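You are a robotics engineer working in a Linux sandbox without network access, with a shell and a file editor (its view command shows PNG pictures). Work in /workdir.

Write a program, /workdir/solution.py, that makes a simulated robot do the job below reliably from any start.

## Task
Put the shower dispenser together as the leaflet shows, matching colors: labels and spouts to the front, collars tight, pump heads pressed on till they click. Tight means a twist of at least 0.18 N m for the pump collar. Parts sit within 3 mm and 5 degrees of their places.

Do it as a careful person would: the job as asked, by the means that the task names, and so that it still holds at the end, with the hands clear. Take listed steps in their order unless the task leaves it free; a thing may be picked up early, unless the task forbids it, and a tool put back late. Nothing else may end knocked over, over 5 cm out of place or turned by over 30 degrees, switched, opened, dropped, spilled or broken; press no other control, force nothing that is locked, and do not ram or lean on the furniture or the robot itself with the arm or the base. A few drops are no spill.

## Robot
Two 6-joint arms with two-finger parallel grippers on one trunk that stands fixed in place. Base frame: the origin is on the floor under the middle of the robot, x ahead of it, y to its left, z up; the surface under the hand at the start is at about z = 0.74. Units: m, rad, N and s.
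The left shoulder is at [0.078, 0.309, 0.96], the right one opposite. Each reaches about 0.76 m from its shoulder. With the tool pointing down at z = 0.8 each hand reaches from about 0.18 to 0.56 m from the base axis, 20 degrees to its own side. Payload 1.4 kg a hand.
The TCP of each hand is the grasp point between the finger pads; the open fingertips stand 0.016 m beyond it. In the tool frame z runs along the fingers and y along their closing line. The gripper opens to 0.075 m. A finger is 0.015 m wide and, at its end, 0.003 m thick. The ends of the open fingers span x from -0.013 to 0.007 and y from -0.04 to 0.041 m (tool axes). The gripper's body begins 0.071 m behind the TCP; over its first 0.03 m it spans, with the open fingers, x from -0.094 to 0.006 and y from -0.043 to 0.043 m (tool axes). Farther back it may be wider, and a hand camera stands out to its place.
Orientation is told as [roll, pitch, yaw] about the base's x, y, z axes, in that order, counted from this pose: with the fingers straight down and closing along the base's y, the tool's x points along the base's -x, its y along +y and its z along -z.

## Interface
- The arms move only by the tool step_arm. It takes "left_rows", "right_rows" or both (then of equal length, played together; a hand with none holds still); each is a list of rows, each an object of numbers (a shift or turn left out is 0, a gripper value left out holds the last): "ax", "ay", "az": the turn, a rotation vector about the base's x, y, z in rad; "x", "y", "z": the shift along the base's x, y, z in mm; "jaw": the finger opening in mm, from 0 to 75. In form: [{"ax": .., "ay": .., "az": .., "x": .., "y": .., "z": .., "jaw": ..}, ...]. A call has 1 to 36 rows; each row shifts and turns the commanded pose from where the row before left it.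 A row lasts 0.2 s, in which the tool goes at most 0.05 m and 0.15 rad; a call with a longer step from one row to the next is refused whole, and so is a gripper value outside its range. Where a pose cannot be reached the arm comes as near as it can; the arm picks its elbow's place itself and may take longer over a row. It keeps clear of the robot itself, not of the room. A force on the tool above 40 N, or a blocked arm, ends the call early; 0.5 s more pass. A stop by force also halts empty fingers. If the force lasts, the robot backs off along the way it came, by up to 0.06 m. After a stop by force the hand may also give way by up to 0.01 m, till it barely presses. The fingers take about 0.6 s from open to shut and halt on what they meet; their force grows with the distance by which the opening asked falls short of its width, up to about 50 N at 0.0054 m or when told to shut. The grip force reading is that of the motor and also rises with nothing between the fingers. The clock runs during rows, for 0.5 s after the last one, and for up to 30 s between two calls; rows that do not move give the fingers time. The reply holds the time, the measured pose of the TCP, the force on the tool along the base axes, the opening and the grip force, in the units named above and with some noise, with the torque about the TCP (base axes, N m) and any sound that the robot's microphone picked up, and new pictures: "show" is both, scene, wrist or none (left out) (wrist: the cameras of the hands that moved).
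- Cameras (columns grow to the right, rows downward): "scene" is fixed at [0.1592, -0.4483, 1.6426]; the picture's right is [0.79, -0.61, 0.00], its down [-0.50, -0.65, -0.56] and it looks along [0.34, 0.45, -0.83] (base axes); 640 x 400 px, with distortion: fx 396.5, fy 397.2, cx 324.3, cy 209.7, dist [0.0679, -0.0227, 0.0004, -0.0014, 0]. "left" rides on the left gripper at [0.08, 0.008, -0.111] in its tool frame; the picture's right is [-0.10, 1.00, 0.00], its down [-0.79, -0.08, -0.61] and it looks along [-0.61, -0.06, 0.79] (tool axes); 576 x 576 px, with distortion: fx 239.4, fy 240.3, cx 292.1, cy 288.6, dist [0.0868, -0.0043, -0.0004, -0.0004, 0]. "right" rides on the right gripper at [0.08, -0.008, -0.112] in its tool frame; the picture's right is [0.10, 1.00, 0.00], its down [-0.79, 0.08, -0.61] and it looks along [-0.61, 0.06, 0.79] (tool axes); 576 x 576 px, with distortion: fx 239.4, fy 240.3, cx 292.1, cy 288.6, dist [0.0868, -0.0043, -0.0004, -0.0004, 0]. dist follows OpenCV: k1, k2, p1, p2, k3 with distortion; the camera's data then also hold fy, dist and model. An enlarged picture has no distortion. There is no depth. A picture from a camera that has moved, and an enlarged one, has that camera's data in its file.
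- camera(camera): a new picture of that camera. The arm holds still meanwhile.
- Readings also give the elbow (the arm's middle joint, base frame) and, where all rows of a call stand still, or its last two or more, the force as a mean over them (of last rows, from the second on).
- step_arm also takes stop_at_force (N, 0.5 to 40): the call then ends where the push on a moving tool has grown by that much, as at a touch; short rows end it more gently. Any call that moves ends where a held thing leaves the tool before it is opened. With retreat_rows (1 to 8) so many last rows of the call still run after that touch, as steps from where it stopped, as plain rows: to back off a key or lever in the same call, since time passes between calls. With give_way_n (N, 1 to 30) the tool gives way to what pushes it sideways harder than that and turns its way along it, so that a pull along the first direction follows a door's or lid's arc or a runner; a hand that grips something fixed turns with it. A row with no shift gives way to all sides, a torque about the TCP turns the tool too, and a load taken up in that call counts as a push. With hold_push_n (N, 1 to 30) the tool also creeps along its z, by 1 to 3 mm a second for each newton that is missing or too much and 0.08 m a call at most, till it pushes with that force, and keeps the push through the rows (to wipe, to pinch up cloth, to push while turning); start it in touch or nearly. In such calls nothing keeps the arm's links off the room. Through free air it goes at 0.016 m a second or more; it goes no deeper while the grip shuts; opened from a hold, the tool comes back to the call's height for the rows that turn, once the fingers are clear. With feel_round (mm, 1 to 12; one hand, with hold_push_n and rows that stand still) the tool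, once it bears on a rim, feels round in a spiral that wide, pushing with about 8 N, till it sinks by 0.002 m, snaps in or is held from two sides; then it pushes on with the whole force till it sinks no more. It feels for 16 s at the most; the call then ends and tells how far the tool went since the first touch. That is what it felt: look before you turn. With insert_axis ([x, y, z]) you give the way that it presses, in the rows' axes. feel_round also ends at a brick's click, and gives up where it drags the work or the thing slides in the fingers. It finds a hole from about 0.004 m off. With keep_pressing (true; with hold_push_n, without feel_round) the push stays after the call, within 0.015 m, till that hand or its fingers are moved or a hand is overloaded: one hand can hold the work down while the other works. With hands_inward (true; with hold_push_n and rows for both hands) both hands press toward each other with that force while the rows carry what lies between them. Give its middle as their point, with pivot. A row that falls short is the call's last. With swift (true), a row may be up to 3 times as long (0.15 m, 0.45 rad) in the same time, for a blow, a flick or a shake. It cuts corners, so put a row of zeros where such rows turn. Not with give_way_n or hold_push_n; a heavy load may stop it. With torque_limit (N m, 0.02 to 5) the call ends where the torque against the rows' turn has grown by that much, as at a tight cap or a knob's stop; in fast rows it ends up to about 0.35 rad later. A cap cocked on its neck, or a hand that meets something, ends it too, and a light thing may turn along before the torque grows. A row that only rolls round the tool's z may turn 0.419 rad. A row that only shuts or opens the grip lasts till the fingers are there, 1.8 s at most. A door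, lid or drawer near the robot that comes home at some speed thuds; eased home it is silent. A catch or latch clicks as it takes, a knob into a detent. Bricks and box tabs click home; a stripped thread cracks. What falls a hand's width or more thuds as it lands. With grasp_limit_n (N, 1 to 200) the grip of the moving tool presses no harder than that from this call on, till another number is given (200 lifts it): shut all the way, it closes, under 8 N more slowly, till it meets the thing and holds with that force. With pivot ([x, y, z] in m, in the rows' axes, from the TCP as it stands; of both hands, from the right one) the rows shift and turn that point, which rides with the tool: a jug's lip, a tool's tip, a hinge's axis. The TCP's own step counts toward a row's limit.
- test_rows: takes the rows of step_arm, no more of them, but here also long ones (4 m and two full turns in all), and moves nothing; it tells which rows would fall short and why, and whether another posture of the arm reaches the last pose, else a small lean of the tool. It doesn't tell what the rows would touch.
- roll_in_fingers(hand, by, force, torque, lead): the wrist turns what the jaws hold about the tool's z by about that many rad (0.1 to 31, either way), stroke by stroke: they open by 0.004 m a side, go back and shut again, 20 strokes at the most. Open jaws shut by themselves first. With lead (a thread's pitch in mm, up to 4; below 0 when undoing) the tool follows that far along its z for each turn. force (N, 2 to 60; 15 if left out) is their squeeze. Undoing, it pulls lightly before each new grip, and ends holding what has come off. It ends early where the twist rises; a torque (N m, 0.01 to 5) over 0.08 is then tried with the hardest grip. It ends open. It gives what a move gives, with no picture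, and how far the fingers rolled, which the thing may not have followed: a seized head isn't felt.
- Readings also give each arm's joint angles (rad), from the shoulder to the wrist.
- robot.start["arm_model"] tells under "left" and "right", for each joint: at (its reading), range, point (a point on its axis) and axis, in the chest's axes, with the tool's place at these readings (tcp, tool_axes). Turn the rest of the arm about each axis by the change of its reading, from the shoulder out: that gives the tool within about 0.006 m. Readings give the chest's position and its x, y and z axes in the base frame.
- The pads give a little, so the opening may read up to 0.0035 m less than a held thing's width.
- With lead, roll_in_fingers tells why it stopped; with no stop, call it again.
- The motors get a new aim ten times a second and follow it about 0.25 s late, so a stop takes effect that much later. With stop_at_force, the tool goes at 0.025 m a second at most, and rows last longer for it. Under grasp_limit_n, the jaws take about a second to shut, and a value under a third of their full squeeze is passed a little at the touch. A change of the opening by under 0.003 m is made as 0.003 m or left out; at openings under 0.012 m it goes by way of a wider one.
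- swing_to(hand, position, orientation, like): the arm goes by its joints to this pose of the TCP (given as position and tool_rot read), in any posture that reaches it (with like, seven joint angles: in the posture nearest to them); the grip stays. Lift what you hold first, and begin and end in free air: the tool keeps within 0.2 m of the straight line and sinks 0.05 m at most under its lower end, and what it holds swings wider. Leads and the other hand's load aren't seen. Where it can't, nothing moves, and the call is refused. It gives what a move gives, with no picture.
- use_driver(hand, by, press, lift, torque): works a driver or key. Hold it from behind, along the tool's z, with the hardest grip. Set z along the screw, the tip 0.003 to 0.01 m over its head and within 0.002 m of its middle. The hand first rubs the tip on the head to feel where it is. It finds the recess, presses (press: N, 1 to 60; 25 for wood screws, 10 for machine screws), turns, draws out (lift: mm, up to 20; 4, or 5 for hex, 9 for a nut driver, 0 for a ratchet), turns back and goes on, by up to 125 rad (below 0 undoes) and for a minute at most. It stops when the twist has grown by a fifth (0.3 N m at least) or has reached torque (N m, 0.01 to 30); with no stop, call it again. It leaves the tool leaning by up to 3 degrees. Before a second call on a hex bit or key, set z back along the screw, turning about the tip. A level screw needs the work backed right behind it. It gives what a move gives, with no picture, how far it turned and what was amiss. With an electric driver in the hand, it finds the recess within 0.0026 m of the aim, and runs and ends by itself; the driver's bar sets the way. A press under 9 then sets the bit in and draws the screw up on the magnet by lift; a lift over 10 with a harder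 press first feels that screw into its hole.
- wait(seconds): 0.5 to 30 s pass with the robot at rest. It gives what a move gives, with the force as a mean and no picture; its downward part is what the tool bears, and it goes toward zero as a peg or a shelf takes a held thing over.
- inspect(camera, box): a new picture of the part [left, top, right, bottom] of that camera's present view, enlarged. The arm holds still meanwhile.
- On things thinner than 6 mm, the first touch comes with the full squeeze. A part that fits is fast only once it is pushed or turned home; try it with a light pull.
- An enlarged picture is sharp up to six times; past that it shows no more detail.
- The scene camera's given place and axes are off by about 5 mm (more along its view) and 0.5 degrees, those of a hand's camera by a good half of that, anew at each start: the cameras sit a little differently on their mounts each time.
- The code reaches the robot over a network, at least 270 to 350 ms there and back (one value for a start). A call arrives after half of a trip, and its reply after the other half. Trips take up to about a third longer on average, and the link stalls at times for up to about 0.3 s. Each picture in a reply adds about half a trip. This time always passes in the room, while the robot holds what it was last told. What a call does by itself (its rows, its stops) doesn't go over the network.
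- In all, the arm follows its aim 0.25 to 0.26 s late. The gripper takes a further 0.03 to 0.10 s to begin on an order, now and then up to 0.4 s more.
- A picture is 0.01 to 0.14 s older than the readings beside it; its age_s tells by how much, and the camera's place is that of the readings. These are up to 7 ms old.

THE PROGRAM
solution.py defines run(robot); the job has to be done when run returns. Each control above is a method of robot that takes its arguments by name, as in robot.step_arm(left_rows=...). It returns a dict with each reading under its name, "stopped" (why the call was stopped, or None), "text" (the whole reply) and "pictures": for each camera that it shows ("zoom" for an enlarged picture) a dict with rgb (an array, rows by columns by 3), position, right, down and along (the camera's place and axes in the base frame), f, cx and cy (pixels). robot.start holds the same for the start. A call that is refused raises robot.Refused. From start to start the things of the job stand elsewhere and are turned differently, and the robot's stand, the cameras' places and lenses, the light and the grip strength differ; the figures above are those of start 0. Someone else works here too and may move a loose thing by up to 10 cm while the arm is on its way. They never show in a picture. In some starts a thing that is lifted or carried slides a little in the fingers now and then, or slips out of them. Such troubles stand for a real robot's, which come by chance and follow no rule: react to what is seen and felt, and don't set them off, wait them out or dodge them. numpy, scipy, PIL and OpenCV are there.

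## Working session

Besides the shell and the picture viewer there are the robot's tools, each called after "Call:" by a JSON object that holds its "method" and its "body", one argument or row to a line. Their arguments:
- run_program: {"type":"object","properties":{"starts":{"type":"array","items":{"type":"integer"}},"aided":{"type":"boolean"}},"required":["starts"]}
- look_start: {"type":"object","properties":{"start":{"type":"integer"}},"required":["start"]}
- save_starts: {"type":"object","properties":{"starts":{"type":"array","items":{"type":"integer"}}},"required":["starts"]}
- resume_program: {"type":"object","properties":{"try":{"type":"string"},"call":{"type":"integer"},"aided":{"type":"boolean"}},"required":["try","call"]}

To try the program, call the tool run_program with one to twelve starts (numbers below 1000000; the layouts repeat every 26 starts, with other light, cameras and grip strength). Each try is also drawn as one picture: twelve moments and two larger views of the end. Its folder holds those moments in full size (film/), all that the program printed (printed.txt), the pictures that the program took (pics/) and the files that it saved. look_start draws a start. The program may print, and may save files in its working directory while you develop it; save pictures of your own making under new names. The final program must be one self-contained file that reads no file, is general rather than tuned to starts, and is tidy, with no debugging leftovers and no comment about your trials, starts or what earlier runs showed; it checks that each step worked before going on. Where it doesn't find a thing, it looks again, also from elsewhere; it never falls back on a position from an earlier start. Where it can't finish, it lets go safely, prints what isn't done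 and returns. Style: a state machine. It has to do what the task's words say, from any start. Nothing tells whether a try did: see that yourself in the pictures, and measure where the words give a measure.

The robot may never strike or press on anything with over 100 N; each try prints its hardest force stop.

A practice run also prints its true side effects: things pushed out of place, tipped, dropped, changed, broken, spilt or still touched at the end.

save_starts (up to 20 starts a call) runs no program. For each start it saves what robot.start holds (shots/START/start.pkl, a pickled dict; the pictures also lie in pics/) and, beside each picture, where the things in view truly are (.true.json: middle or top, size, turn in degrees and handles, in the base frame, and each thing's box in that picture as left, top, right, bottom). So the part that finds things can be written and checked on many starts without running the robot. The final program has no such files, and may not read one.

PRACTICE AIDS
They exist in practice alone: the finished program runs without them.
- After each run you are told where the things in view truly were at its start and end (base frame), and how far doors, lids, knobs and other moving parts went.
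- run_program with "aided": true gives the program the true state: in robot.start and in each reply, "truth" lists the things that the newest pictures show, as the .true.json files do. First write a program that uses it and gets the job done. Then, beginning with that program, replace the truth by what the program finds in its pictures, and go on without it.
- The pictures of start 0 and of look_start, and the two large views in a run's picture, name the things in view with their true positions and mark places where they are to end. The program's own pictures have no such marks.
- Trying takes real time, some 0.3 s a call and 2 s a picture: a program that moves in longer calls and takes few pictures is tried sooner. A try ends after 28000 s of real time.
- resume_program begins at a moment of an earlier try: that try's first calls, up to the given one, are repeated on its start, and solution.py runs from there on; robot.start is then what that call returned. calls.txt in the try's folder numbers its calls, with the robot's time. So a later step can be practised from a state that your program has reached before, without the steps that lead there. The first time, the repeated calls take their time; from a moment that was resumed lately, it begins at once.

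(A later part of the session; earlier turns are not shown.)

```bash
cd /workdir && cat src/e_arm.py src/f_parts.py src/g_world.py
```

```text
# ------------------------------------------------------------------------------------------------------ the arms

STIFFNESS = np.array([80.0, 80.0, 80.0, 10.0, 10.0, 10.0])
PLAY = np.array([0.17, 0.0, 0.0, 0.17, 0.2, 0.22]) * DEG
SAG = np.array([0.0, 0.007, 0.0, 0.0, 0.0, 0.0])
HAND_WEIGHT, HAND_CENTRE = np.array([0.0, 0.0, -8.0]), np.array([-0.035, 0.0, -0.11])
OPEN = 75 * MM


class Arm:
    """One arm. Its angles q are those of the links; the commands lead them by what friction takes."""

    def __init__(self, belief, name, start):
        self.name, self.side = name, SIDES[name]
        self.mount = shift(0.06, 0.3 * self.side, 0.96)
        self.base = Frame(belief, Room, self.mount, spread(8, 0.6))
        self.offset = JointErrors(belief, np.array([0.5, 0.5, 0.5, 2.8, 2.2, 2.8]) * DEG)
        self.posture = JointErrors(belief, np.array([0.12, 0.25, 0.25, 0.4, 0.3, 0.25]) * DEG)
        self.wander = JointErrors(belief, np.array([0.08, 0.12, 0.1, 0.15, 0.15, 0.15]) * DEG)
        self.lead = np.array([[-0.47, -0.85, -0.85, -0.7, -0.65, -0.6], [0.47, 0.8, 0.5, 0.9, 0.75, 0.7]]) * DEG
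        self.command = self.link = joints_for(self.mount, self.read_pose(start))
        self.jaw = self.width = start[name + '_gripper_width']
        self.held, self.adrift, self.resting = None, False, None
        self.lens = Lens(start['pictures'][name])
        self.eye = inverse(self.read_pose(start)) @ Picture(start['pictures'][name], None).read
        self.camera = Frame(belief, self, self.eye, spread(3.2, 0.25))
        self.solved = (None, None)

    def read_pose(self, reply):
        R = Rotation.from_euler('xyz', reply[self.name + '_tool_rot']).as_matrix()
        return pose(R, reply[self.name + '_position']) @ DOWN

    @property
    def errors(self):
        return self.offset.value + self.posture.value + self.wander.value + SAG * self.link

    @property
    def q(self):
        return self.link + self.errors

    @property
    def frames(self):
        key = self.q.tobytes() + self.base.local.tobytes()
        if key != self.solved[0]:
            self.solved = key, chain(self.base.pose, self.q)
        return self.solved[1]

    @property
    def pose(self):
        return self.frames[-1]

    def jacobian(self):
        J = self.base.jacobian()
        J[:, self.offset.slot] = J[:, self.posture.slot] = J[:, self.wander.slot] = joint_twists(self.frames)
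        return J

    def joints(self, tools):
        return joints_for(self.base.pose, tools)

    def tools(self, q):
        return chain(self.base.pose, q)[..., -1, :, :]

    def margin(self, q):
        """How far the joints are from their nearest limit, both as they are and as they are read."""
        slack = np.abs(self.offset.value) / 2
        middle = q - self.offset.value / 2
        return (np.minimum(middle - LOWEST, HIGHEST - middle) - slack).min(-1)

    def balls(self, q, jaw):
        """Balls that fill the hand and the forearm, for joint angles of shape (..., 6)."""
        frames = chain(self.base.pose, q)
        hand = hand_balls(jaw, self.side)
        elbow, wrist = frames[..., 2, None, :3, 3], frames[..., 3, None, :3, 3]
        forearm = wrist + (elbow - wrist) * np.array([[0.0], [0.25], [0.5], [0.75]])
        return np.concatenate([apply(frames[..., -1, :, :], hand[:, :3]), forearm], -2), np.r_[hand[:, 3], [0.05] * 4]

    def take_reading(self, tool, moved=False):
        """Works out where the links are from where the motors are, with the play between them."""
        read = joints_for(self.mount, tool)
        frames = chain(self.mount, read)
        weight = np.r_[HAND_WEIGHT, np.cross(apply(frames[-1], HAND_CENTRE[None])[0], HAND_WEIGHT)]
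        load = weight @ joint_twists(frames) / STIFFNESS - (self.command - read)
        link = np.where(np.abs(load) > 0.1 * DEG, read + PLAY * np.sign(load),
                        np.clip(self.link, read - PLAY, read + PLAY))
        gone = np.abs(link - self.link)
        self.wander.fade(np.exp(-gone.max() / 0.5 - np.minimum(gone / DEG, 0.15) - (0.02 if moved else 0.003)))
        self.posture.fade(np.full(6, np.exp(-(gone.max() / 0.8) ** 2)))
        self.link = link

    def take_view(self, camera):
        """Takes the camera's pose that came with a picture: as a reading, or else to mend the drift between the two."""
        if self.resting is None:
            self.take_reading(camera @ inverse(self.eye))
        else:
            self.eye = inverse(self.resting) @ camera

    def commands(self, path):
        """The commands that take the links along a path of angles. Friction is taken up before the start; a joint
        that is to go on keeps the lead at which it sticks now, and one that is to stay gets half of that."""
        steps, lead = np.diff(path, axis=0), self.command - self.link
        ahead = np.abs(path[-1] - path[:-1]) + np.abs(steps)
        fresh = np.where(steps > 0, self.lead[1], self.lead[0]) * (0.8 + 0.2 * ramp(np.abs(steps), 0, DEG))
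        stuck = (np.abs(steps) < DEG) & (lead * fresh > fresh ** 2) & (np.abs(lead) < 1.6 * DEG)
        moving = (ahead > 0.15 * DEG) & (np.abs(steps) > 0.02 * DEG)
        leads = np.where(moving, np.where(stuck, lead, fresh), np.clip(lead / 2, *(self.lead / 2)))
        commands = path[1:] + leads
        if np.abs(leads[0] - lead).max() > 0.8 * DEG:
            commands = np.vstack([path[0] + 0.8 * leads[0], commands])
        return commands - self.errors - SAG * (commands - self.q)

    def give_under(self, q, force, point):
        """By how much the commands must lead at some joint angles for the tool to press with a force at a point."""
        return np.r_[force, np.cross(point, force)] @ joint_twists(chain(self.base.pose, q)) / STIFFNESS

    def learn_friction(self, path):
        """After a free move: notes by how much the joints that went far stay behind their commands."""
        last = path[-1] - path[max(len(path) - 4, 0)]
        steady = (np.abs(last) > 0.8 * DEG) & (last * (path[-1] - path[-2]) > 0)
        for j in np.nonzero(steady)[0]:
            row = int(last[j] > 0)
            self.lead[row, j] += 0.2 * np.clip(self.command[j] - self.link[j] - self.lead[row, j], -DEG, DEG)


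# ----------------------------------------------------------------------------------------------------- the parts

PAD = 6 * MM
OVER_RIM, OVER_WAY = 4.5 * MM, 14 * MM
ALL_ROUND = np.arange(0, 360, 10)


def grips(point, headings, leans, width, merit=0.0, slant=0.0):
    """Tool poses in a part's frame that have the pads at a point, the widths they close on, and their merits."""
    heading, lean = (a.ravel() * DEG for a in np.meshgrid(headings, leans))
    tools = shift(*np.array(point) * MM) @ turn(Y, slant * DEG) @ leaning(heading, lean) @ shift(z=-PAD)
    return tools, np.full(len(tools), width * MM), np.full(len(tools), merit)


@dataclass
class Rest:
    """A way to lie on the table: the pose at yaw 0, the yaws to try in a search and how well the pose then holds."""
    pose: np.ndarray
    yaws: np.ndarray
    sigma: np.ndarray


def standing(yaws=(0,), height=0.0, sigma=(0.4, 0.25)):
    return Rest(shift(z=height * MM), np.array(yaws) * DEG, spread([60, 60, sigma[0]], [sigma[1], sigma[1], 8]))


def lying(height, tilt=90, sigma=(6, 6)):
    return Rest(shift(z=height * MM) @ turn(Y, tilt * DEG), np.arange(0, 360, 15) * DEG,
                spread([60, 60, sigma[0]], [sigma[1], sigma[1], 8]))


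@dataclass(eq=False)
class Kind:
    """A kind of part."""
    shape: Shape
    size: float                     # of the spot that it makes in a picture
    support: float                  # the share of its outline that a picture has to show to find it
    rests: list                     # the ways in which it may lie, the usual one first
    holds: list = field(default_factory=list)       # sets of grips, the best first
    yaws: tuple = (0,)              # at which it may be put in its place
    rims: tuple = ((0, 1),)         # on its way down: the heights at which it meets one, and its leeway there, in mm
    lift: float = 0.05              # how far it is lifted straight up
    drop: float = 0.0               # how far over its place it may be let go
    aside: tuple = (0, 0)           # how far it keeps to the back at its last rim and at its first one, in mm

    def __post_init__(self):
        self.entry = self.rims[0][0] * MM + OVER_WAY
        self.needed = max(0.31, 0.72 * self.support)        # to see it where it is expected
        self.round = len(self.yaws) > 2
        self.foot = self.shape.points[self.shape.points[:, Z] < MM]
        if self.holds:
            self.grips, self.widths, self.merits = (np.concatenate(column) for column in zip(*self.holds))
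            self.usual = np.nonzero((self.merits == 0) & (self.grips[:, Z, Z] < -0.6))[0][::3]


UPRIGHT, ANY_LEAN = np.arange(-12, 80, 6), np.arange(-135, 180, 7.5)
SQUARE, FULL_TURN = (0, 90, 180, 270), range(0, 360, 20)
HOLDER = Kind(holder_shape(), 0.12, 0.46, [standing(range(-40, 41, 8), sigma=(0.2, 0.05))],
              [grips((SOCKET_X + 4, y, BLOCK_TOP - 7), (0,), range(0, 43, 6), 14.6) for y in (-PITCH / 2, PITCH / 2)])
RACK = Kind(rack_shape(), 0.07, 0.42, [standing(range(-24, 25, 8), sigma=(0.2, 0.05))])
TROUGH = Kind(trough_shape(), 0.06, 0.5, [standing(range(0, 180, 6))],
              [grips((x, 0, 18.5), (90, 270), UPRIGHT, 2) for x in (-19.5, 19.5)], (0, 180), ((28, 2.5), (6, 1.3)),
              aside=(0.5, -4.5))
BOTTLE = Kind(bottle_shape(), 0.07, 0.42, [standing(range(0, 90, 10), sigma=(4, 3)), lying(26, sigma=(6, 5)),
                                           lying(14, 72)],
              [grips((0, 0, 123), ALL_ROUND, ANY_LEAN, 24)]
              + [grips((0, 0, z), SQUARE, ANY_LEAN, 52, -0.7) for z in (30, 55, 85)], (0,), ((28, 1.2),))
YOKE = Kind(yoke_shape(), 0.06, 0.46, [standing(range(0, 180, 6), 12, (3, 0.4)), standing(range(0, 180, 6))],
            [grips((0, y, 8 - abs(slant) / 4), (90, 270), np.arange(-48, 60, 6), 44, -abs(y) / 300 - (slant / 12) ** 2, slant)
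             for y in (0, -34, 34) for slant in (0, -7, 7, -14, 14, -17, 17)], (0, 180), ((22.7, 1.3),), drop=0.008)
PUMP = Kind(pump_shape(), 0.025, 0.4, [lying(2.5, 85, (3, 2))],
            [grips((0, 0, 126), ALL_ROUND, UPRIGHT, 14), grips((0, 0, 122), ALL_ROUND, ANY_LEAN, 14, -1.5)],
            FULL_TURN, ((108, 3),), 0.125)
COLLAR = Kind(collar_shape(), 0.03, 0.34, [standing()], [grips((0, 0, 15), ALL_ROUND, UPRIGHT, 31)], FULL_TURN,
              ((42, 3), (8, 1.2)))
HEAD = Kind(head_shape(), 0.028, 0.44, [standing(range(0, 360, 15))],
            [grips((0, 0, 19), [h for h in ALL_ROUND if abs(np.cos(h * DEG)) > 0.6], UPRIGHT, 25)], (0,), ((10, 0.9),))


class Thing(Frame):
    def __init__(self, belief, name, kind, tint):
        super().__init__(belief, Room, np.eye(4), spread(1, 1))
        self.name, self.kind, self.shape, self.tint = name, kind, kind.shape, tint
        self.known = False
        self.label = np.zeros(4)

    @property
    def points(self):
        return apply(self.pose, self.shape.points)

    @property
    def centre(self):
        return apply(self.pose, self.shape.centre[None])[0]

    @property
    def tilt(self):
        return np.arccos(np.clip(self.pose[Z, Z], -1, 1))

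    @property
    def bearers(self):
        """The things that this one rides on, the nearest first."""
        return [self.parent] + self.parent.bearers if isinstance(self.parent, Thing) else []

    @property
    def mislabelled(self):
        """Whether the label has been seen on another face than the one at -x."""
        return self.label.max() > self.label[0] + 0.5

    def face_label(self):
        if self.mislabelled:
            k = int(np.argmax(self.label))
            self.rename(turn(Z, k * np.pi / 2))
            self.label = np.roll(self.label, -k)


# ----------------------------------------------------------------------------------------------------- the world

BOARD_IN_RACK, BOARD_IN_HOLDER = shift(-0.11, 0.26), shift(-0.045)
BOARD_HALF, TABLE_AREA = np.array([0.16, 0.39]), np.array([[-0.21, -0.52], [0.36, 0.56]])
LEAFLET = shift(0.18, 0.01) @ turn(Y, 24 * DEG), Shape([block(0, 80, -215, 215, 0, 290)])
TRAY = shift(0.25, 0.39), Shape([block(0, 330, -100, 100, -8, 12)])
PLATFORM = np.eye(4), Shape([block(-300, 150, -420, 420, 500, 950)])


class World:
    """What is known of the arms and the things, and how pictures add to it."""

    def __init__(self, start):
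        self.belief = belief = Belief()
        self.arms = [Arm(belief, name, start) for name in SIDES]
        self.holder, self.rack = Thing(belief, 'holder', HOLDER, 'wood'), Thing(belief, 'rack', RACK, 'wood')
        self.trough, self.yoke = Thing(belief, 'trough', TROUGH, 'white'), Thing(belief, 'yoke', YOKE, 'wood')
        self.bottles = [Thing(belief, colour + ' bottle', BOTTLE, colour) for colour in COLOURS]
        self.heads = [Thing(belief, colour + ' head', HEAD, colour) for colour in COLOURS]
        self.pumps = [Thing(belief, f'pump {k}', PUMP, 'white') for k in (1, 2, 3)]
        self.collars = [Thing(belief, f'collar {k}', COLLAR, 'black') for k in (1, 2, 3)]
        self.things = [self.holder, self.rack, *self.bottles, self.yoke, self.trough, *self.pumps, *self.collars,
                       *self.heads]

    @property
    def board(self):
        return self.rack.pose @ BOARD_IN_RACK if self.rack.known else self.holder.pose @ BOARD_IN_HOLDER

    def other(self, arm):
        return self.arms[arm is self.arms[0]]

    def known(self, *but):
        return [thing for thing in self.things if thing not in but and all(t.known for t in [thing, *thing.bearers])]

    def carried(self, thing):
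        return any(arm.held is thing for arm in self.arms)

    def ground(self, points, border=0.0):
        """The height of the mat or the table under points."""
        if not (self.rack.known or self.holder.known):
            return np.full(points.shape[:-1], MAT)
        on_board = (np.abs(apply(inverse(self.board), points)[..., :2]) < BOARD_HALF + border).all(-1)
        return np.where(on_board, MAT, TABLE)

    def on_table(self, points):
        if not (self.rack.known or self.holder.known):
            return np.ones(points.shape[:-1], bool)
        xy = apply(inverse(self.board), points)[..., :2]
        return ((xy > TABLE_AREA[0]) & (xy < TABLE_AREA[1])).all(-1)

    def bodies(self, but=None):
        """The poses and shapes of all that may hide a thing."""
        return ([(thing.pose, thing.shape) for thing in self.known(but)]
                + [(arm.pose, hand_shape(round(arm.width / MM))) for arm in self.arms])

    def blockers(self, camera, but=None):
        view = inverse(camera.pose)
        return np.vstack([apply(view @ T, shape.triangles) for T, shape in self.bodies(but)])

    def match(self, picture, thing):
        """Matches a thing's outline where it is thought to be."""
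        T, J = self.belief.relative(picture.camera, thing)
        return register(picture, thing.shape, thing.tint, T, J @ self.belief.cov @ J.T,
                        self.blockers(picture.camera, thing))

    def match_guess(self, picture, thing, T, rest):
        """Matches a thing's outline from a guessed pose, of which only the place in the picture is sure."""
        seen, J = inverse(picture.camera.pose) @ T, adjoint(inverse(T)) @ picture.camera.jacobian()
        A = adjoint(pose(T[:3, :3].T, thing.shape.centre))
        cov = J @ self.belief.cov @ J.T + (A * rest.sigma ** 2) @ A.T + 1e-12 * np.eye(6)
        across = skew(unit(apply(seen, thing.shape.centre[None])[0])) @ seen[:3, :3]
        H = np.c_[across, -across @ skew(thing.shape.centre)] / (0.002 + 0.04 * thing.shape.radius)
        return register(picture, thing.shape, thing.tint, seen, np.linalg.inv(np.linalg.inv(cov) + H.T @ H),
                        self.blockers(picture.camera, thing))

    def check(self, picture, thing):
        """Corrects the estimate by a thing in a picture, if it is there. Gives the match."""
        match = self.match(picture, thing)
        if match.points >= 20 and match.support > thing.kind.needed:
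            self.belief.learn(picture.camera, thing, match.T, match.info, match.pull)
        return match

    def watch(self, pictures, things, insist=()):
        """Corrects the estimate by some things in some pictures. Gives, for each picture and thing, 1 if it is there,
        -1 if it is not, and 0 if that can't be seen. To insist on a thing is to allow, where the outlines fit badly,
        that it has slid or that the arms are farther off than they use to be."""
        def worth(matches):
            return sum(max(m.support * (m.points >= 20), thing.kind.needed - 0.03) for (_, thing), m in matches.items())

        before = self.belief.save()
        matches = {(picture, thing): self.check(picture, thing) for picture in pictures for thing in things}
        if insist and any(m.points >= 20 and m.support < 0.52 for m in matches.values()):
            first = self.belief.save()
            self.belief.restore(before)
            self.doubt(insist)
            wider = {pair: self.check(*pair) for pair in sorted(matches, key=lambda pair: -matches[pair].points)}
            if worth(wider) > worth(matches) + 0.08:
                matches = wider
            else:
                self.belief.restore(first)
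        seen = {pair: np.sign(m.support - pair[1].kind.needed) * (m.points >= 20) for pair, m in matches.items()}
        for (picture, thing), there in seen.items():
            if there > 0:
                self.read_label(picture, thing)
        return np.array([[seen[picture, thing] for thing in things] for picture in pictures])

    def doubt(self, things):
        for thing in dict.fromkeys([thing, *thing.bearers][-1] for thing in things):
            if self.carried(thing):
                pads = apply(inverse(thing.local), np.array([[0, 0, PAD]]))[0]
                thing.loosen(spread([4, 0.5, 4], [2, 9, 2]), thing.parent.pose, pads)
            else:
                thing.loosen(spread([5, 5, 0.1], [0.05, 0.05, 3]), about=thing.shape.centre)
        for arm in self.arms:
            arm.posture.loosen(2)

    def check_mount(self, picture, arm):
        """Finds from the fingers' outline where the camera sits on its hand."""
        T, J = self.belief.relative(arm.camera, arm)
        shape = hand_shape(round(arm.width / MM))
        match = register(picture, shape, 'black', T, J @ self.belief.cov @ J.T, np.zeros((0, 3, 3)))
        if match.support > 0.36:
            self.belief.learn(arm.camera, arm, match.T, 0.3 * match.info, 0.3 * match.pull)

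    def guesses(self, chart, kind, middle, radius):
        """Poses on the table at which a chart may show a kind of thing, the likeliest first."""
        found = []
        for rest in kind.rests:
            centre = apply(rest.pose, kind.shape.centre[None])[0]
            for spot in chart.spots(middle, radius, MAT + centre[Z], kind.size):
                poses = (shift(*spot[:2], self.ground(spot[None], 0.01)[0]) @ turn(Z, rest.yaws)
                         @ shift(*-centre[:2]) @ rest.pose)
                fits = chart.overlay(kind.shape, poses, 0.008 + 0.7 * kind.shape.radius)
                found += [(score, T, rest) for score, T in sorted(fits, key=lambda fit: -fit[0])[:2]]
        found.sort(key=lambda guess: -guess[0])
        return [guess for guess in found[:6] if guess[0] > max(0.3, 0.6 * found[0][0])]

    def search(self, picture, thing, middle, radius):
        """Looks for a thing on the table round a point. Tells whether it was found."""
        def allowed(places):
            return self.on_table(places) if thing.tint in HUES else self.ground(places, -0.006) == MAT

        chart, best = Chart(picture, thing.tint, self.bodies(thing), allowed), None
        for _, T, rest in self.guesses(chart, thing.kind, middle, radius):
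            match = self.match_guess(picture, thing, T, rest)
            there = picture.camera.pose @ match.T
            centre = apply(there, thing.shape.centre[None])
            score = chart.overlay(thing.shape, there[None], 0.0)[0][0]
            free = all(o.shape.distance(apply(inverse(o.pose), centre))[0] > 0.004 for o in self.known(thing))
            whole = picture.inside(picture.project(apply(match.T, thing.shape.points))).mean() > 0.75
            if (free and whole and match.points >= 40 and match.support > thing.kind.support and score > 0.38
                    and (best is None or score + match.support > best[0])):
                best = score + match.support, T, rest, match
        if best is None:
            return False
        _, T, rest, match = best
        thing.restart(Room, T, rest.sigma, thing.shape.centre)
        thing.known, thing.label = True, np.zeros(4)
        self.belief.learn(picture.camera, thing, match.T, match.info, match.pull)
        self.read_label(picture, thing)
        return True

    def read_dots(self, picture):
        """How much of each colour shows on the floor of each socket."""
        spots = np.array([[(SOCKET_X + r * np.cos(a), y + r * np.sin(a), FLOOR) for r in (3, 7, 11) for a in range(6)]
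                          for y in SOCKETS]) * MM
        uv = picture.project(apply(inverse(picture.camera.pose) @ self.holder.pose, spots))
        return np.array([(sample(picture.likeness(colour), uv) * picture.inside(uv)).mean(1) for colour in COLOURS])

    def read_label(self, picture, bottle):
        """Gathers which face of a bottle has the label."""
        if bottle.kind is not BOTTLE:
            return
        T = inverse(picture.camera.pose) @ bottle.pose
        label = [(-26, y, z) for y in (-14, 0, 14) for z in (50, 60, 70, 80, 89)]
        bare = [(-26, y, z) for y in (-14, 0, 14) for z in (12, 22, 33, 99)]
        blockers = self.blockers(picture.camera, bottle)
        for k in range(4):
            face = T @ turn(Z, k * np.pi / 2)
            P = apply(face, np.array(label + bare) * MM)
            uv = picture.project(P)
            seen = picture.inside(uv) & (unit(P) @ face[:3, X] > 0.2) & ~hidden(P, blockers)
            like = sample(picture.likeness(bottle.tint), uv[:, None])[:, 0]
            on, off = like[:len(label)][seen[:len(label)]], like[len(label):][seen[len(label):]]
            if len(on) >= 5 and len(off) >= 3 and off.mean() > 0.6:
                bottle.label[k] += np.clip(5 * (off.mean() - on.mean() - 0.4), -1, 1)
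```

```bash
cd /workdir && cat src/h_planner.py src/i_driver.py
```

```text
# ------------------------------------------------------------------------------------------------------ planning

FINGER_ROOM, RELEASE_ROOM = 9 * MM, 5 * MM
TIPS_OVER = 28 * MM
VIEW_TILT = 13 * DEG
STROKE_STEP = 7.5 * DEG


def resample(corners, parts):
    """Cuts a path at evenly spaced places, where each of its legs counts as so many parts."""
    total = np.r_[0, np.cumsum(parts)]
    places = np.linspace(0, total[-1], int(np.ceil(total[-1])) + 1)
    return np.stack([np.interp(places, total, column) for column in np.transpose(corners)], 1)


def opening(width, room):
    return min(OPEN, width + 2 * room)


def from_above(tools):
    """Which tool poses don't point up and have a closing line that is about level."""
    return (tools[:, Z, Z] < 0.1) & (np.abs(tools[:, Z, Y]) < 0.4)


@dataclass
class Move:
    """An arm's way to take a thing to a pose: the grip is the tool's pose in the thing's frame."""
    arm: Arm
    grip: np.ndarray
    width: float
    target: np.ndarray
    final: bool
    worth: float


class Planner:
    """Chooses grips, places and ways that the arms can reach and that keep them clear of everything."""

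    def __init__(self, world):
        self.world = world

    def gaps(self, points, radii, *but):
        """How far balls are from the table and from the things that stand on it."""
        world = self.world
        bodies = [(thing.pose, thing.shape) for thing in world.known(*but) if not world.carried(thing)] + [PLATFORM]
        if world.rack.known or world.holder.known:
            bodies += [(world.board @ T, shape) for T, shape in (LEAFLET, TRAY)]
        gap = points[..., Z] - world.ground(points, 0.01)
        for T, shape in bodies:
            local = apply(inverse(T), points)
            near = length(local - shape.centre) < shape.radius + radii + 0.05
            gap[near] = np.minimum(gap[near], shape.distance(local[near]))
        return gap - radii

    def body(self, arm, q):
        """Balls that fill an arm and what it holds."""
        points, radii = arm.balls(q, arm.jaw)
        if arm.held is None:
            return points, radii
        load = apply(arm.tools(q) @ arm.held.local, arm.held.shape.points)
        return np.concatenate([points, load], -2), np.r_[radii, np.full(load.shape[-2], 2 * MM)]

    def apart(self, arm, q, other_q=None):
        """How far an arm is from the other one."""
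        other = self.world.other(arm)
        (a, ra), (b, rb) = self.body(arm, q), self.body(other, other.q if other_q is None else other_q)
        a, b = a[..., TIPS - 2:, None, :], b.reshape(-1, len(rb), 3)[:, TIPS - 2:].reshape(-1, 3)
        rb = np.resize(rb[TIPS - 2:], len(b))
        return (length(a - b) - ra[TIPS - 2:, None] - rb).min((-1, -2))

    def room(self, arm, q):
        return np.minimum(self.gaps(*self.body(arm, q)).min(-1), self.apart(arm, q) - 0.02)

    def raised(self, arm, q, height, inward):
        """Joint angles that have the tool higher and nearer to the shoulder, leaning as it may."""
        q = q.copy()
        step = np.array([-inward * np.cos(q[0]), -inward * np.sin(q[0]), height]) / 5
        for _ in range(5):
            frames = chain(arm.base.pose, q)
            twists = joint_twists(frames)[:, 1:4]
            J = np.vstack([twists[:3] + np.cross(twists[3:].T, frames[-1, :3, 3]).T, 0.06 * twists[3:]])
            q[1:4] += np.linalg.solve(J.T @ J + 0.001 * np.eye(3), J.T @ np.r_[step, 0, 0, 0])
            q[1:4] = np.clip(q, LOWEST + 0.1, HIGHEST - 0.1)[1:4]
        return q

    def route(self, arm, goal):
        """The corners of a free way to some joint angles, or None."""
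        best = (-4 * MM, None)
        ends = self.room(arm, np.array([arm.q, goal]))
        for inward, height in [(0, 0)] + [(i, h) for i in (0, 0.07, 0.15) for h in (0.04, 0.08, 0.13, 0.19, 0.26)]:
            top = min(arm.pose[Z, 3], arm.tools(goal)[Z, 3]) + height
            corners = np.array([arm.q] + [self.raised(arm, q, max(top - arm.tools(q)[Z, 3], 0.3 * height), inward)
                                          for q in (arm.q, goal) if height] + [goal])
            q = resample(corners, np.abs(np.diff(corners, axis=0)) @ [35, 35, 30, 15, 12, 7] + 0.01)
            gone = np.r_[0, np.cumsum(length(np.diff(arm.tools(q)[:, :3, 3], axis=0)))]
            need = np.minimum(0.035, np.minimum(ends[0] + 0.3 * gone, ends[1] + 0.3 * (gone[-1] - gone)) - 2 * MM)
            room = self.room(arm, q)
            if (room >= need).all():
                return corners
            best = max(best, (np.min(room - np.minimum(need, 0.012)), corners), key=lambda way: way[0])
        return best[1]

    def viewpoint(self, arm, points, heading, elevation, distance, busy=None):
        """Joint angles from which an arm's camera sees some points, as nearly as can be from the given direction and
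        distance. With busy, the arm keeps clear of the other one at these joint angles, the last of them not hiding
        the points."""
        target = points.mean(0)
        a, e, d = (v.ravel() for v in np.meshgrid(np.arange(-120, 121, 10) * DEG, np.arange(16, 75, 8) * DEG,
                                                  (0.26, 0.32, 0.38, 0.44, 0.5)))
        places = target - leaning(a, np.pi / 2 - e)[:, :3, Z] * d[:, None]
        q = arm.joints(shift(*places.T) @ leaning(a, np.pi / 2 - e - VIEW_TILT) @ shift(*-arm.eye[:3, 3]))
        cost = (a - heading) ** 2 + 4 * (e - elevation) ** 2 + 60 * (d - distance) ** 2 + 0.2 * q[:, 4] ** 2
        q, cost = np.vstack([q, arm.q]), np.r_[cost + 0.3, self.view_cost(arm, target, heading, elevation, distance)]
        order = [k for k in np.argsort(cost) if arm.margin(q[k]) > 6 * DEG][:150]
        q, cost = q[order], cost[order]
        balls, radii = self.body(arm, q)
        free = (self.gaps(balls, radii).min(-1) > 0.04) & (np.abs(balls[..., Y]).max(-1) < 0.56)
        if busy is not None:
            free &= self.apart(arm, q, busy) > 0.06
        q, cost = q[free][:40], cost[free][:40]
        cameras = arm.tools(q) @ arm.eye
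        triangles = np.vstack([apply(thing.pose, thing.shape.triangles) for thing in self.world.known()
                               if thing.shape.distance(apply(inverse(thing.pose), points)).min() > 0.004]
                              + [np.zeros((0, 3, 3))])
        for k, view in enumerate(inverse(cameras)):
            lost = hidden(apply(view, points), apply(view, triangles))
            if busy is not None:
                centres, radii = self.world.other(arm).balls(busy[-1], 0.03)
                rays, centres = apply(view, points), apply(view, centres)
                nearest = np.clip(rays @ centres.T / length(rays)[:, None] ** 2, 0, 1)[..., None] * rays[:, None]
                lost |= (length(nearest - centres) < radii)[:, TIPS:].any(1)
            cost[k] += 5 * lost.mean()
        return q[np.argmin(cost)] if len(q) else None

    @staticmethod
    def view_cost(arm, target, heading, elevation, distance):
        """How far the view that an arm has now is from a wanted one."""
        sight, P = target - arm.camera.pose[:3, 3], apply(inverse(arm.camera.pose), target[None])[0]
        if not (abs(P[X]) < 0.4 * P[Z] and -0.65 * P[Z] < P[Y] < -0.35 * P[Z]):
            return np.inf
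        return ((np.arctan2(sight[Y], sight[X]) - heading) ** 2 + 4 * (np.arcsin(-unit(sight)[Z]) - elevation) ** 2
                + 60 * (length(sight) - distance) ** 2)

    def rate(self, arm, thing, tools, widths, room, rise):
        """How good tool poses on a thing are, with the way up from them; minus infinity where they are of no use."""
        shape, tools = tools.shape[:-2], tools.reshape(-1, 4, 4)
        widths, worth = np.broadcast_to(widths, shape).ravel(), np.full(len(tools), -np.inf)
        fit = np.nonzero(from_above(tools))[0]
        q = arm.joints(shift(z=np.array([0.0, 0.3, 0.65, 1.0]) * rise) @ tools[fit, None])
        margin, spare = arm.margin(q).min(1), 0.0 if arm.held is thing else 1.0
        fit, q, margin = (a[margin > 2.5 * DEG * spare] for a in (fit, q, margin))
        for width in np.unique(widths[fit]):
            k = widths[fit] == width
            gap = self.gaps(*arm.balls(q[k], opening(width, room)), thing).min(1)
            tips, rest = gap[:, :TIPS].min(1), gap[:, TIPS:].min(1)
            value = (ramp(margin[k], 0, 14 * DEG) ** 0.5 + ramp(rest, 0, 0.015) ** 0.5 + 0.5 * ramp(tips, -0.004, 0.004)
                     + 0.5 * -tools[fit[k], Z, Z] - 0.25 * q[k, 0, 4] ** 2 - 2 * tools[fit[k], Z, Y] ** 2
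                     - np.maximum(tools[fit[k], Z, X] - 0.1, 0))
            worth[fit[k]] = np.where(np.minimum(rest, tips + 6.5 * MM) > 2.5 * MM * spare, value, -np.inf)
        return worth.reshape(shape)

    def takes(self, arm, thing, poses, chosen=slice(None)):
        """How good each grip is to pick a thing up at each of some poses."""
        kind = thing.kind
        return kind.merits[chosen] + self.rate(arm, thing, poses[:, None] @ kind.grips[chosen], kind.widths[chosen],
                                               FINGER_ROOM, kind.lift)

    def gives(self, arm, thing, poses, grips, widths, rise):
        """For each grip, how good it is to put a thing down at each of some poses."""
        return self.rate(arm, thing, poses[:, None] @ grips, widths, RELEASE_ROOM, max(rise, 0.03))

    def stroke(self, collar, pads, width):
        """The arm, and its grips about a point one after the other, that turn a seated collar farthest clockwise."""
        best = (-np.inf, None, None)
        for arm in self.world.arms:
            toward = pads - arm.base.pose[:3, 3]
            headings = np.arctan2(toward[Y], toward[X]) - np.arange(-22, 23) * STROKE_STEP
            for lean in np.arange(0, 71, 5) * DEG:
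                turns = leaning(headings, lean) @ shift(z=-PAD)
                worth = self.rate(arm, collar, shift(*pads) @ turns, width, RELEASE_ROOM, 0.04)
                for first, last in np.nonzero(np.diff(np.r_[0, worth > 1.2, 0]))[0].reshape(-1, 2):
                    value = (last - first) * STROKE_STEP - lean
                    best = max(best, (value, arm, turns[first:last]), key=lambda way: way[0])
        return best[1:]

    def free_places(self, thing, rest):
        """Poses of a thing at rest on free parts of the mat, a few places with many yaws each."""
        world = self.world
        x, y = (a.ravel() for a in np.meshgrid(np.arange(-0.12, 0.11, 0.02), np.arange(-0.34, 0.35, 0.02)))
        spots = apply(world.board, np.c_[x, y, np.full(x.size, 0.012)])
        room = np.minimum(self.gaps(spots + [0, 0, 0.1], 0.0, thing), 0.09)
        for other in world.known(thing):
            room = np.minimum(room, other.shape.distance(apply(inverse(other.pose), spots)))
        rolls = rest.pose @ turn(Z, np.array(ALL_ROUND if thing.kind.round else SQUARE) * DEG)
        lie = rolls[np.argmax((rolls[:, Z, :3] @ thing.pose[Z, :3]).round(6))]
        turned = turn(Z, np.arange(0, 360, 20) * DEG) @ shift(*-apply(lie, thing.shape.centre[None])[0, :2]) @ lie
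        poses = []
        for _ in range(7):
            spot = spots[np.argmax(room)]
            room = np.where(length(spots - spot) < 0.075, -1, room)
            there = shift(*spot[:2], MAT) @ turned
            points = apply(there, thing.shape.points)
            on_mat = (world.ground(points, 0.005) == MAT).all(1)
            points[..., Z] = np.maximum(points[..., Z], MAT + 0.014)
            poses += list(there[on_mat & (self.gaps(points, 0.0, thing).min(1) > 0.0135)])
        return np.array(poses).reshape(-1, 4, 4)

    def options(self, thing):
        """For each arm that can take a thing as it is: the grips, their widths and their worth."""
        for arm in self.world.arms:
            if arm.held is thing:
                return [(arm, inverse(thing.local)[None], np.array([arm.width]), np.zeros(1))]
        found = []
        for arm in self.world.arms:
            worth = self.takes(arm, thing, thing.pose[None])[0]
            best = np.argsort(-worth)[:min(160, np.isfinite(worth).sum())]
            found += [(arm, thing.kind.grips[best], thing.kind.widths[best], worth[best])] if len(best) else []
        return found

    def best_move(self, thing, options, poses, bonus, rise, final):
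        moves = []
        for arm, grips, widths, worth in options:
            total = self.gives(arm, thing, poses, grips, widths, rise) + worth + bonus[:, None]
            if np.isfinite(total).any():
                i, j = np.unravel_index(np.argmax(total), total.shape)
                moves.append(Move(arm, grips[j], widths[j], poses[i], final, total[i, j]))
        return max(moves, key=lambda move: move.worth, default=None)

    def onward(self, thing, poses, goals, rise):
        """For poses on the way that differ only in place and yaw, the worth of the best move from each to a goal."""
        kind, best = thing.kind, np.full(len(poses), -np.inf)
        if not (len(poses) and len(goals)):
            return best
        able = np.nonzero(from_above(poses[0] @ kind.grips))[0]
        for arm in self.world.arms:
            worth = self.gives(arm, thing, goals, kind.grips[able], kind.widths[able], rise).max(0)
            chosen = np.argsort(-worth - kind.merits[able])[:min(60, np.isfinite(worth).sum())]
            if len(chosen):
                best = np.maximum(best, (self.takes(arm, thing, poses, able[chosen]) + worth[chosen]).max(1))
        return best

    def move(self, thing, goal, straight=True):
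        """The next move of a thing towards its goal: straight there, or to where it can be taken anew."""
        kind, options = thing.kind, self.options(thing)
        goals = goal @ shift(z=kind.drop) @ turn(Z, np.array(kind.yaws) * DEG)
        if kind is HOLDER:
            return self.best_move(thing, options, goals, np.zeros(1), 0.0, False)
        move = self.best_move(thing, options, goals, np.zeros(len(goals)), kind.entry, True) if straight else None
        if move or not options:
            return move
        upright = self.free_places(thing, kind.rests[0])
        handy = np.max([np.sort(self.takes(arm, thing, upright, kind.usual), 1)[:, -6] for arm in self.world.arms], 0)
        onward = np.maximum(self.onward(thing, upright, goals, kind.entry), handy - 6 + upright[:, X, X])
        move = self.best_move(thing, options, upright, onward, 0.0, False)
        if move or len(kind.rests) < 2:
            return move
        flat = self.free_places(thing, kind.rests[1])
        return self.best_move(thing, options, flat, self.onward(thing, flat, upright[::3], 0.0), 0.0, False)


# ------------------------------------------------------------------------------------------- moving and looking

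ROW_KEYS = ('x', 'y', 'z', 'ax', 'ay', 'az')
MOST_ROWS, ROW_SHIFT, ROW_TURN = 36, 0.049, 0.147
SCATTER = np.array([0.15, 0.3, 0.3, 0.25, 0.22, 0.2]) * DEG
JOINT_SETS = np.arange(64)[:, None] >> np.arange(6) & 1


class Trouble(Exception):
    """Something did not go as planned; the job takes stock and tries again."""


class Driver:
    """Sends the arms along paths of joint angles, and takes the pictures."""

    def __init__(self, robot, world, planner):
        self.robot, self.world, self.planner = robot, world, planner
        self.reply = robot.start

    def note(self, reply, arm, paused=False):
        self.reply = reply
        for each in self.world.arms:
            each.take_reading(each.read_pose(reply), moved=each is arm)
            each.resting = each.read_pose(reply) if paused or each is not arm else None
            each.width = reply[each.name + '_gripper_width']

    def send(self, arm, commands, jaw=None, **options):
        """Plays joint commands as rows."""
        corners = np.vstack([arm.command, np.clip(commands, LOWEST, HIGHEST)])
        tools = chain(arm.mount, corners)[:, -1]
        parts = np.ceil(np.maximum(*(size / most for size, most in zip(steps_of(tools), (ROW_SHIFT, ROW_TURN)))) * 1.05)
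        path = resample(corners, np.maximum(parts, 1))
        while len(path) > 1:
            part, path = path[:MOST_ROWS + 1], path[MOST_ROWS:]
            tools = chain(arm.mount, part)[:, -1]
            steps = np.c_[np.diff(tools[:, :3, 3], axis=0) / MM, rotvec(tools[1:] @ inverse(tools[:-1]))]
            rows = [dict(zip(ROW_KEYS, step)) for step in steps.tolist()]
            if jaw is not None:
                rows[0]['jaw'], arm.jaw = float(jaw / MM), jaw
            reply = self.robot.step_arm(**{arm.name + '_rows': rows}, **options)
            arm.command = part[-1]
            if reply['stopped']:
                arm.command, arm.adrift = joints_for(arm.mount, arm.read_pose(reply)), True
            self.note(reply, arm, paused=np.abs(steps[-2:]).max() < 1e-6)
            if reply['stopped']:
                raise Trouble(f"the {arm.name} arm was stopped: {reply['stopped']}")

    def follow(self, arm, path, jaw=None, pause=0):
        """Takes the links along a path that starts where they are, and gives them some rows to come to rest."""
        commands = arm.commands(path)
        self.send(arm, np.vstack([commands] + [commands[-1]] * pause), jaw)

    def travel(self, arm, goal, jaw=None):
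        """Goes to some joint angles, slower where there is little room. Tells whether there was a free way."""
        self.regain(arm)
        corners = self.planner.route(arm, goal)
        if corners is None:
            return False
        q = resample(corners, np.abs(np.diff(corners, axis=0)).max(1) / 0.04 + 0.01)
        pace = 0.35 + 0.55 * ramp(self.planner.room(arm, q), 0.01, 0.05)
        pace[[0, -1]] = 0.15
        shifts, turns = steps_of(arm.tools(q))
        path = resample(q, np.maximum(shifts / ROW_SHIFT, turns / ROW_TURN) * 2 / (pace[1:] + pace[:-1]) + 1e-3)
        self.follow(arm, path, jaw)
        arm.learn_friction(path)
        return True

    def regain(self, arm):
        """After a stop the command is known only roughly; a swing in free air sets it anew."""
        if arm.adrift and self.planner.room(arm, arm.q[None])[0] > 0.015:
            self.ease(arm)

    def ease(self, arm):
        """Sets the command to where the arm is, so that it presses no more."""
        command = np.clip(arm.link, LOWEST, HIGHEST)
        T = chain(arm.mount, command)[-1]
        angles = Rotation.from_matrix((T @ inverse(DOWN))[:3, :3]).as_euler('xyz')
        reply = self.robot.swing_to(hand=arm.name, position=T[:3, 3].tolist(), orientation=angles.tolist())
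        arm.command, arm.adrift = command, False
        self.note(reply, arm)

    def line(self, arm, tools, pace=0.012):
        """The path along straight lines through some tool poses, with so many metres to a row."""
        path, T = [arm.q], arm.pose
        for goal in tools:
            step = twist_of(inverse(T) @ goal)
            rows = int(max(length(step[:3]), 0.2 * length(step[3:])) / pace) + 1
            path += [arm.joints(T @ motion(step * k / rows)) for k in range(1, rows + 1)]
            T = goal
        if arm.margin(np.array(path[1:])).min() < -1.5 * DEG:
            raise Trouble(f'out of the reach of the {arm.name} arm')

    def glide(self, arm, *tools, pace=0.012, jaw=None):
        self.follow(arm, self.line(arm, tools, pace), jaw)

    def nudge(self, arm, tool, points, upright=0.25):
        """A small move that takes points of the tool's frame to where a pose has them; their height counts less.
        Each joint that moves stops a little beside its aim, so it uses as few of them as will do."""
        twists, here = joint_twists(arm.frames), apply(arm.pose, points)
        weights = np.array([1, 1, upright]) / len(points) ** 0.5
        shifts = (twists[:3].T[:, None] + np.cross(twists[3:].T[:, None], here)) * weights
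        J = np.vstack([shifts.reshape(6, -1).T, 0.04 * twists[3:], np.diag(0.012 + 0.04 * length(shifts.reshape(6, -1)))])
        wanted = np.r_[((apply(tool, points) - here) * weights).ravel(), 0.04 * rotvec(tool @ inverse(arm.pose)), [0] * 6]
        steps = np.linalg.pinv(J * JOINT_SETS[:, None]) @ wanted
        cost = length(steps @ J.T - wanted) ** 2 + JOINT_SETS @ (SCATTER * length(J.T)) ** 2
        step = steps[1 + np.argmin(cost[1:])]
        path = np.linspace(arm.q, arm.q + step, 2 + int(np.abs(step).max() / DEG))
        self.follow(arm, path, pause=2)

    def settle(self, arm, tool, point, tolerance):
        """Brings the tool to a pose, till a point of the tool's frame is there."""
        for k in range(5):
            miss = (arm.pose - tool) @ np.r_[point, 1]
            if max(length(miss[:2]), 0.6 * abs(miss[Z])) < tolerance * (1 + 0.1 * k):
                break
            if length(miss) > 0.007:
                self.glide(arm, tool)
            else:
                self.nudge(arm, tool, np.array([point]), 0.6)

    def bear(self, arm, path, force, point):
        """Takes the links along a path while the tool presses down at a point."""
        give = [arm.give_under(q, np.array([0.0, 0.0, -force]), point) for q in path[1:]]
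        self.send(arm, arm.commands(path)[1 - len(path):] + give)

    def push(self, arm, q, force, point):
        """Presses straight down at a point, with the links near some joint angles. Tells whether a click was heard."""
        give = arm.give_under(q, np.array([0.0, 0.0, -force]), point)
        way = unit((arm.tools(q + give) - arm.tools(q))[:3, 3])
        arm.adrift = True
        self.send(arm, arm.commands(np.array([arm.q, q]))[-1:] + give, hold_push_n=force, insert_axis=way.tolist())
        return any(sound in str(self.reply.get('heard')) for sound in ('snap', 'click'))

    def rise(self, arm):
        """Lifts a hand straight up, till it has room or can go no higher."""
        q = arm.joints(shift(z=np.arange(0, 0.15, 0.01)) @ arm.pose)
        roomy = self.planner.gaps(*self.planner.body(arm, q)).min(-1) > 0.018
        enough = roomy[:-1] | (arm.margin(q[1:]) < -DEG)
        top = np.argmax(np.r_[enough, True])
        if top:
            self.follow(arm, np.vstack([arm.q, q[1:top + 1]]))

    def set_jaw(self, arm, jaw, **options):
        self.send(arm, arm.command[None], jaw, **options)

    def picture(self, arm, points=None, border=0.0):
        """A picture from a hand's camera, enlarged to some points with a border round them."""
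        if points is None:
            raw = self.robot.camera(camera=arm.name)['pictures'][arm.name]
        else:
            P = apply(inverse(arm.camera.pose), points)
            uv = np.clip(arm.lens.project(P), 0, arm.lens.size)
            pixels = 4 + border * arm.lens.f[0] / max(np.median(P[:, Z]), 0.05)
            half = np.clip(np.ptp(uv, axis=0).max() / 2 + pixels, 48, arm.lens.size.min() / 2)
            middle = np.clip((uv.min(0) + uv.max(0)) / 2, half, arm.lens.size - half)
            box = np.r_[middle - half, middle + half].round().astype(int).tolist()
            raw = self.robot.inspect(camera=arm.name, box=box)['pictures']['zoom']
        picture = Picture(raw, arm.camera)
        arm.take_view(picture.read)
        return picture


def steps_of(tools):
    """How far a tool shifts and turns from pose to pose."""
    return length(np.diff(tools[:, :3, 3], axis=0)), length(rotvec(tools[1:] @ inverse(tools[:-1])))
```

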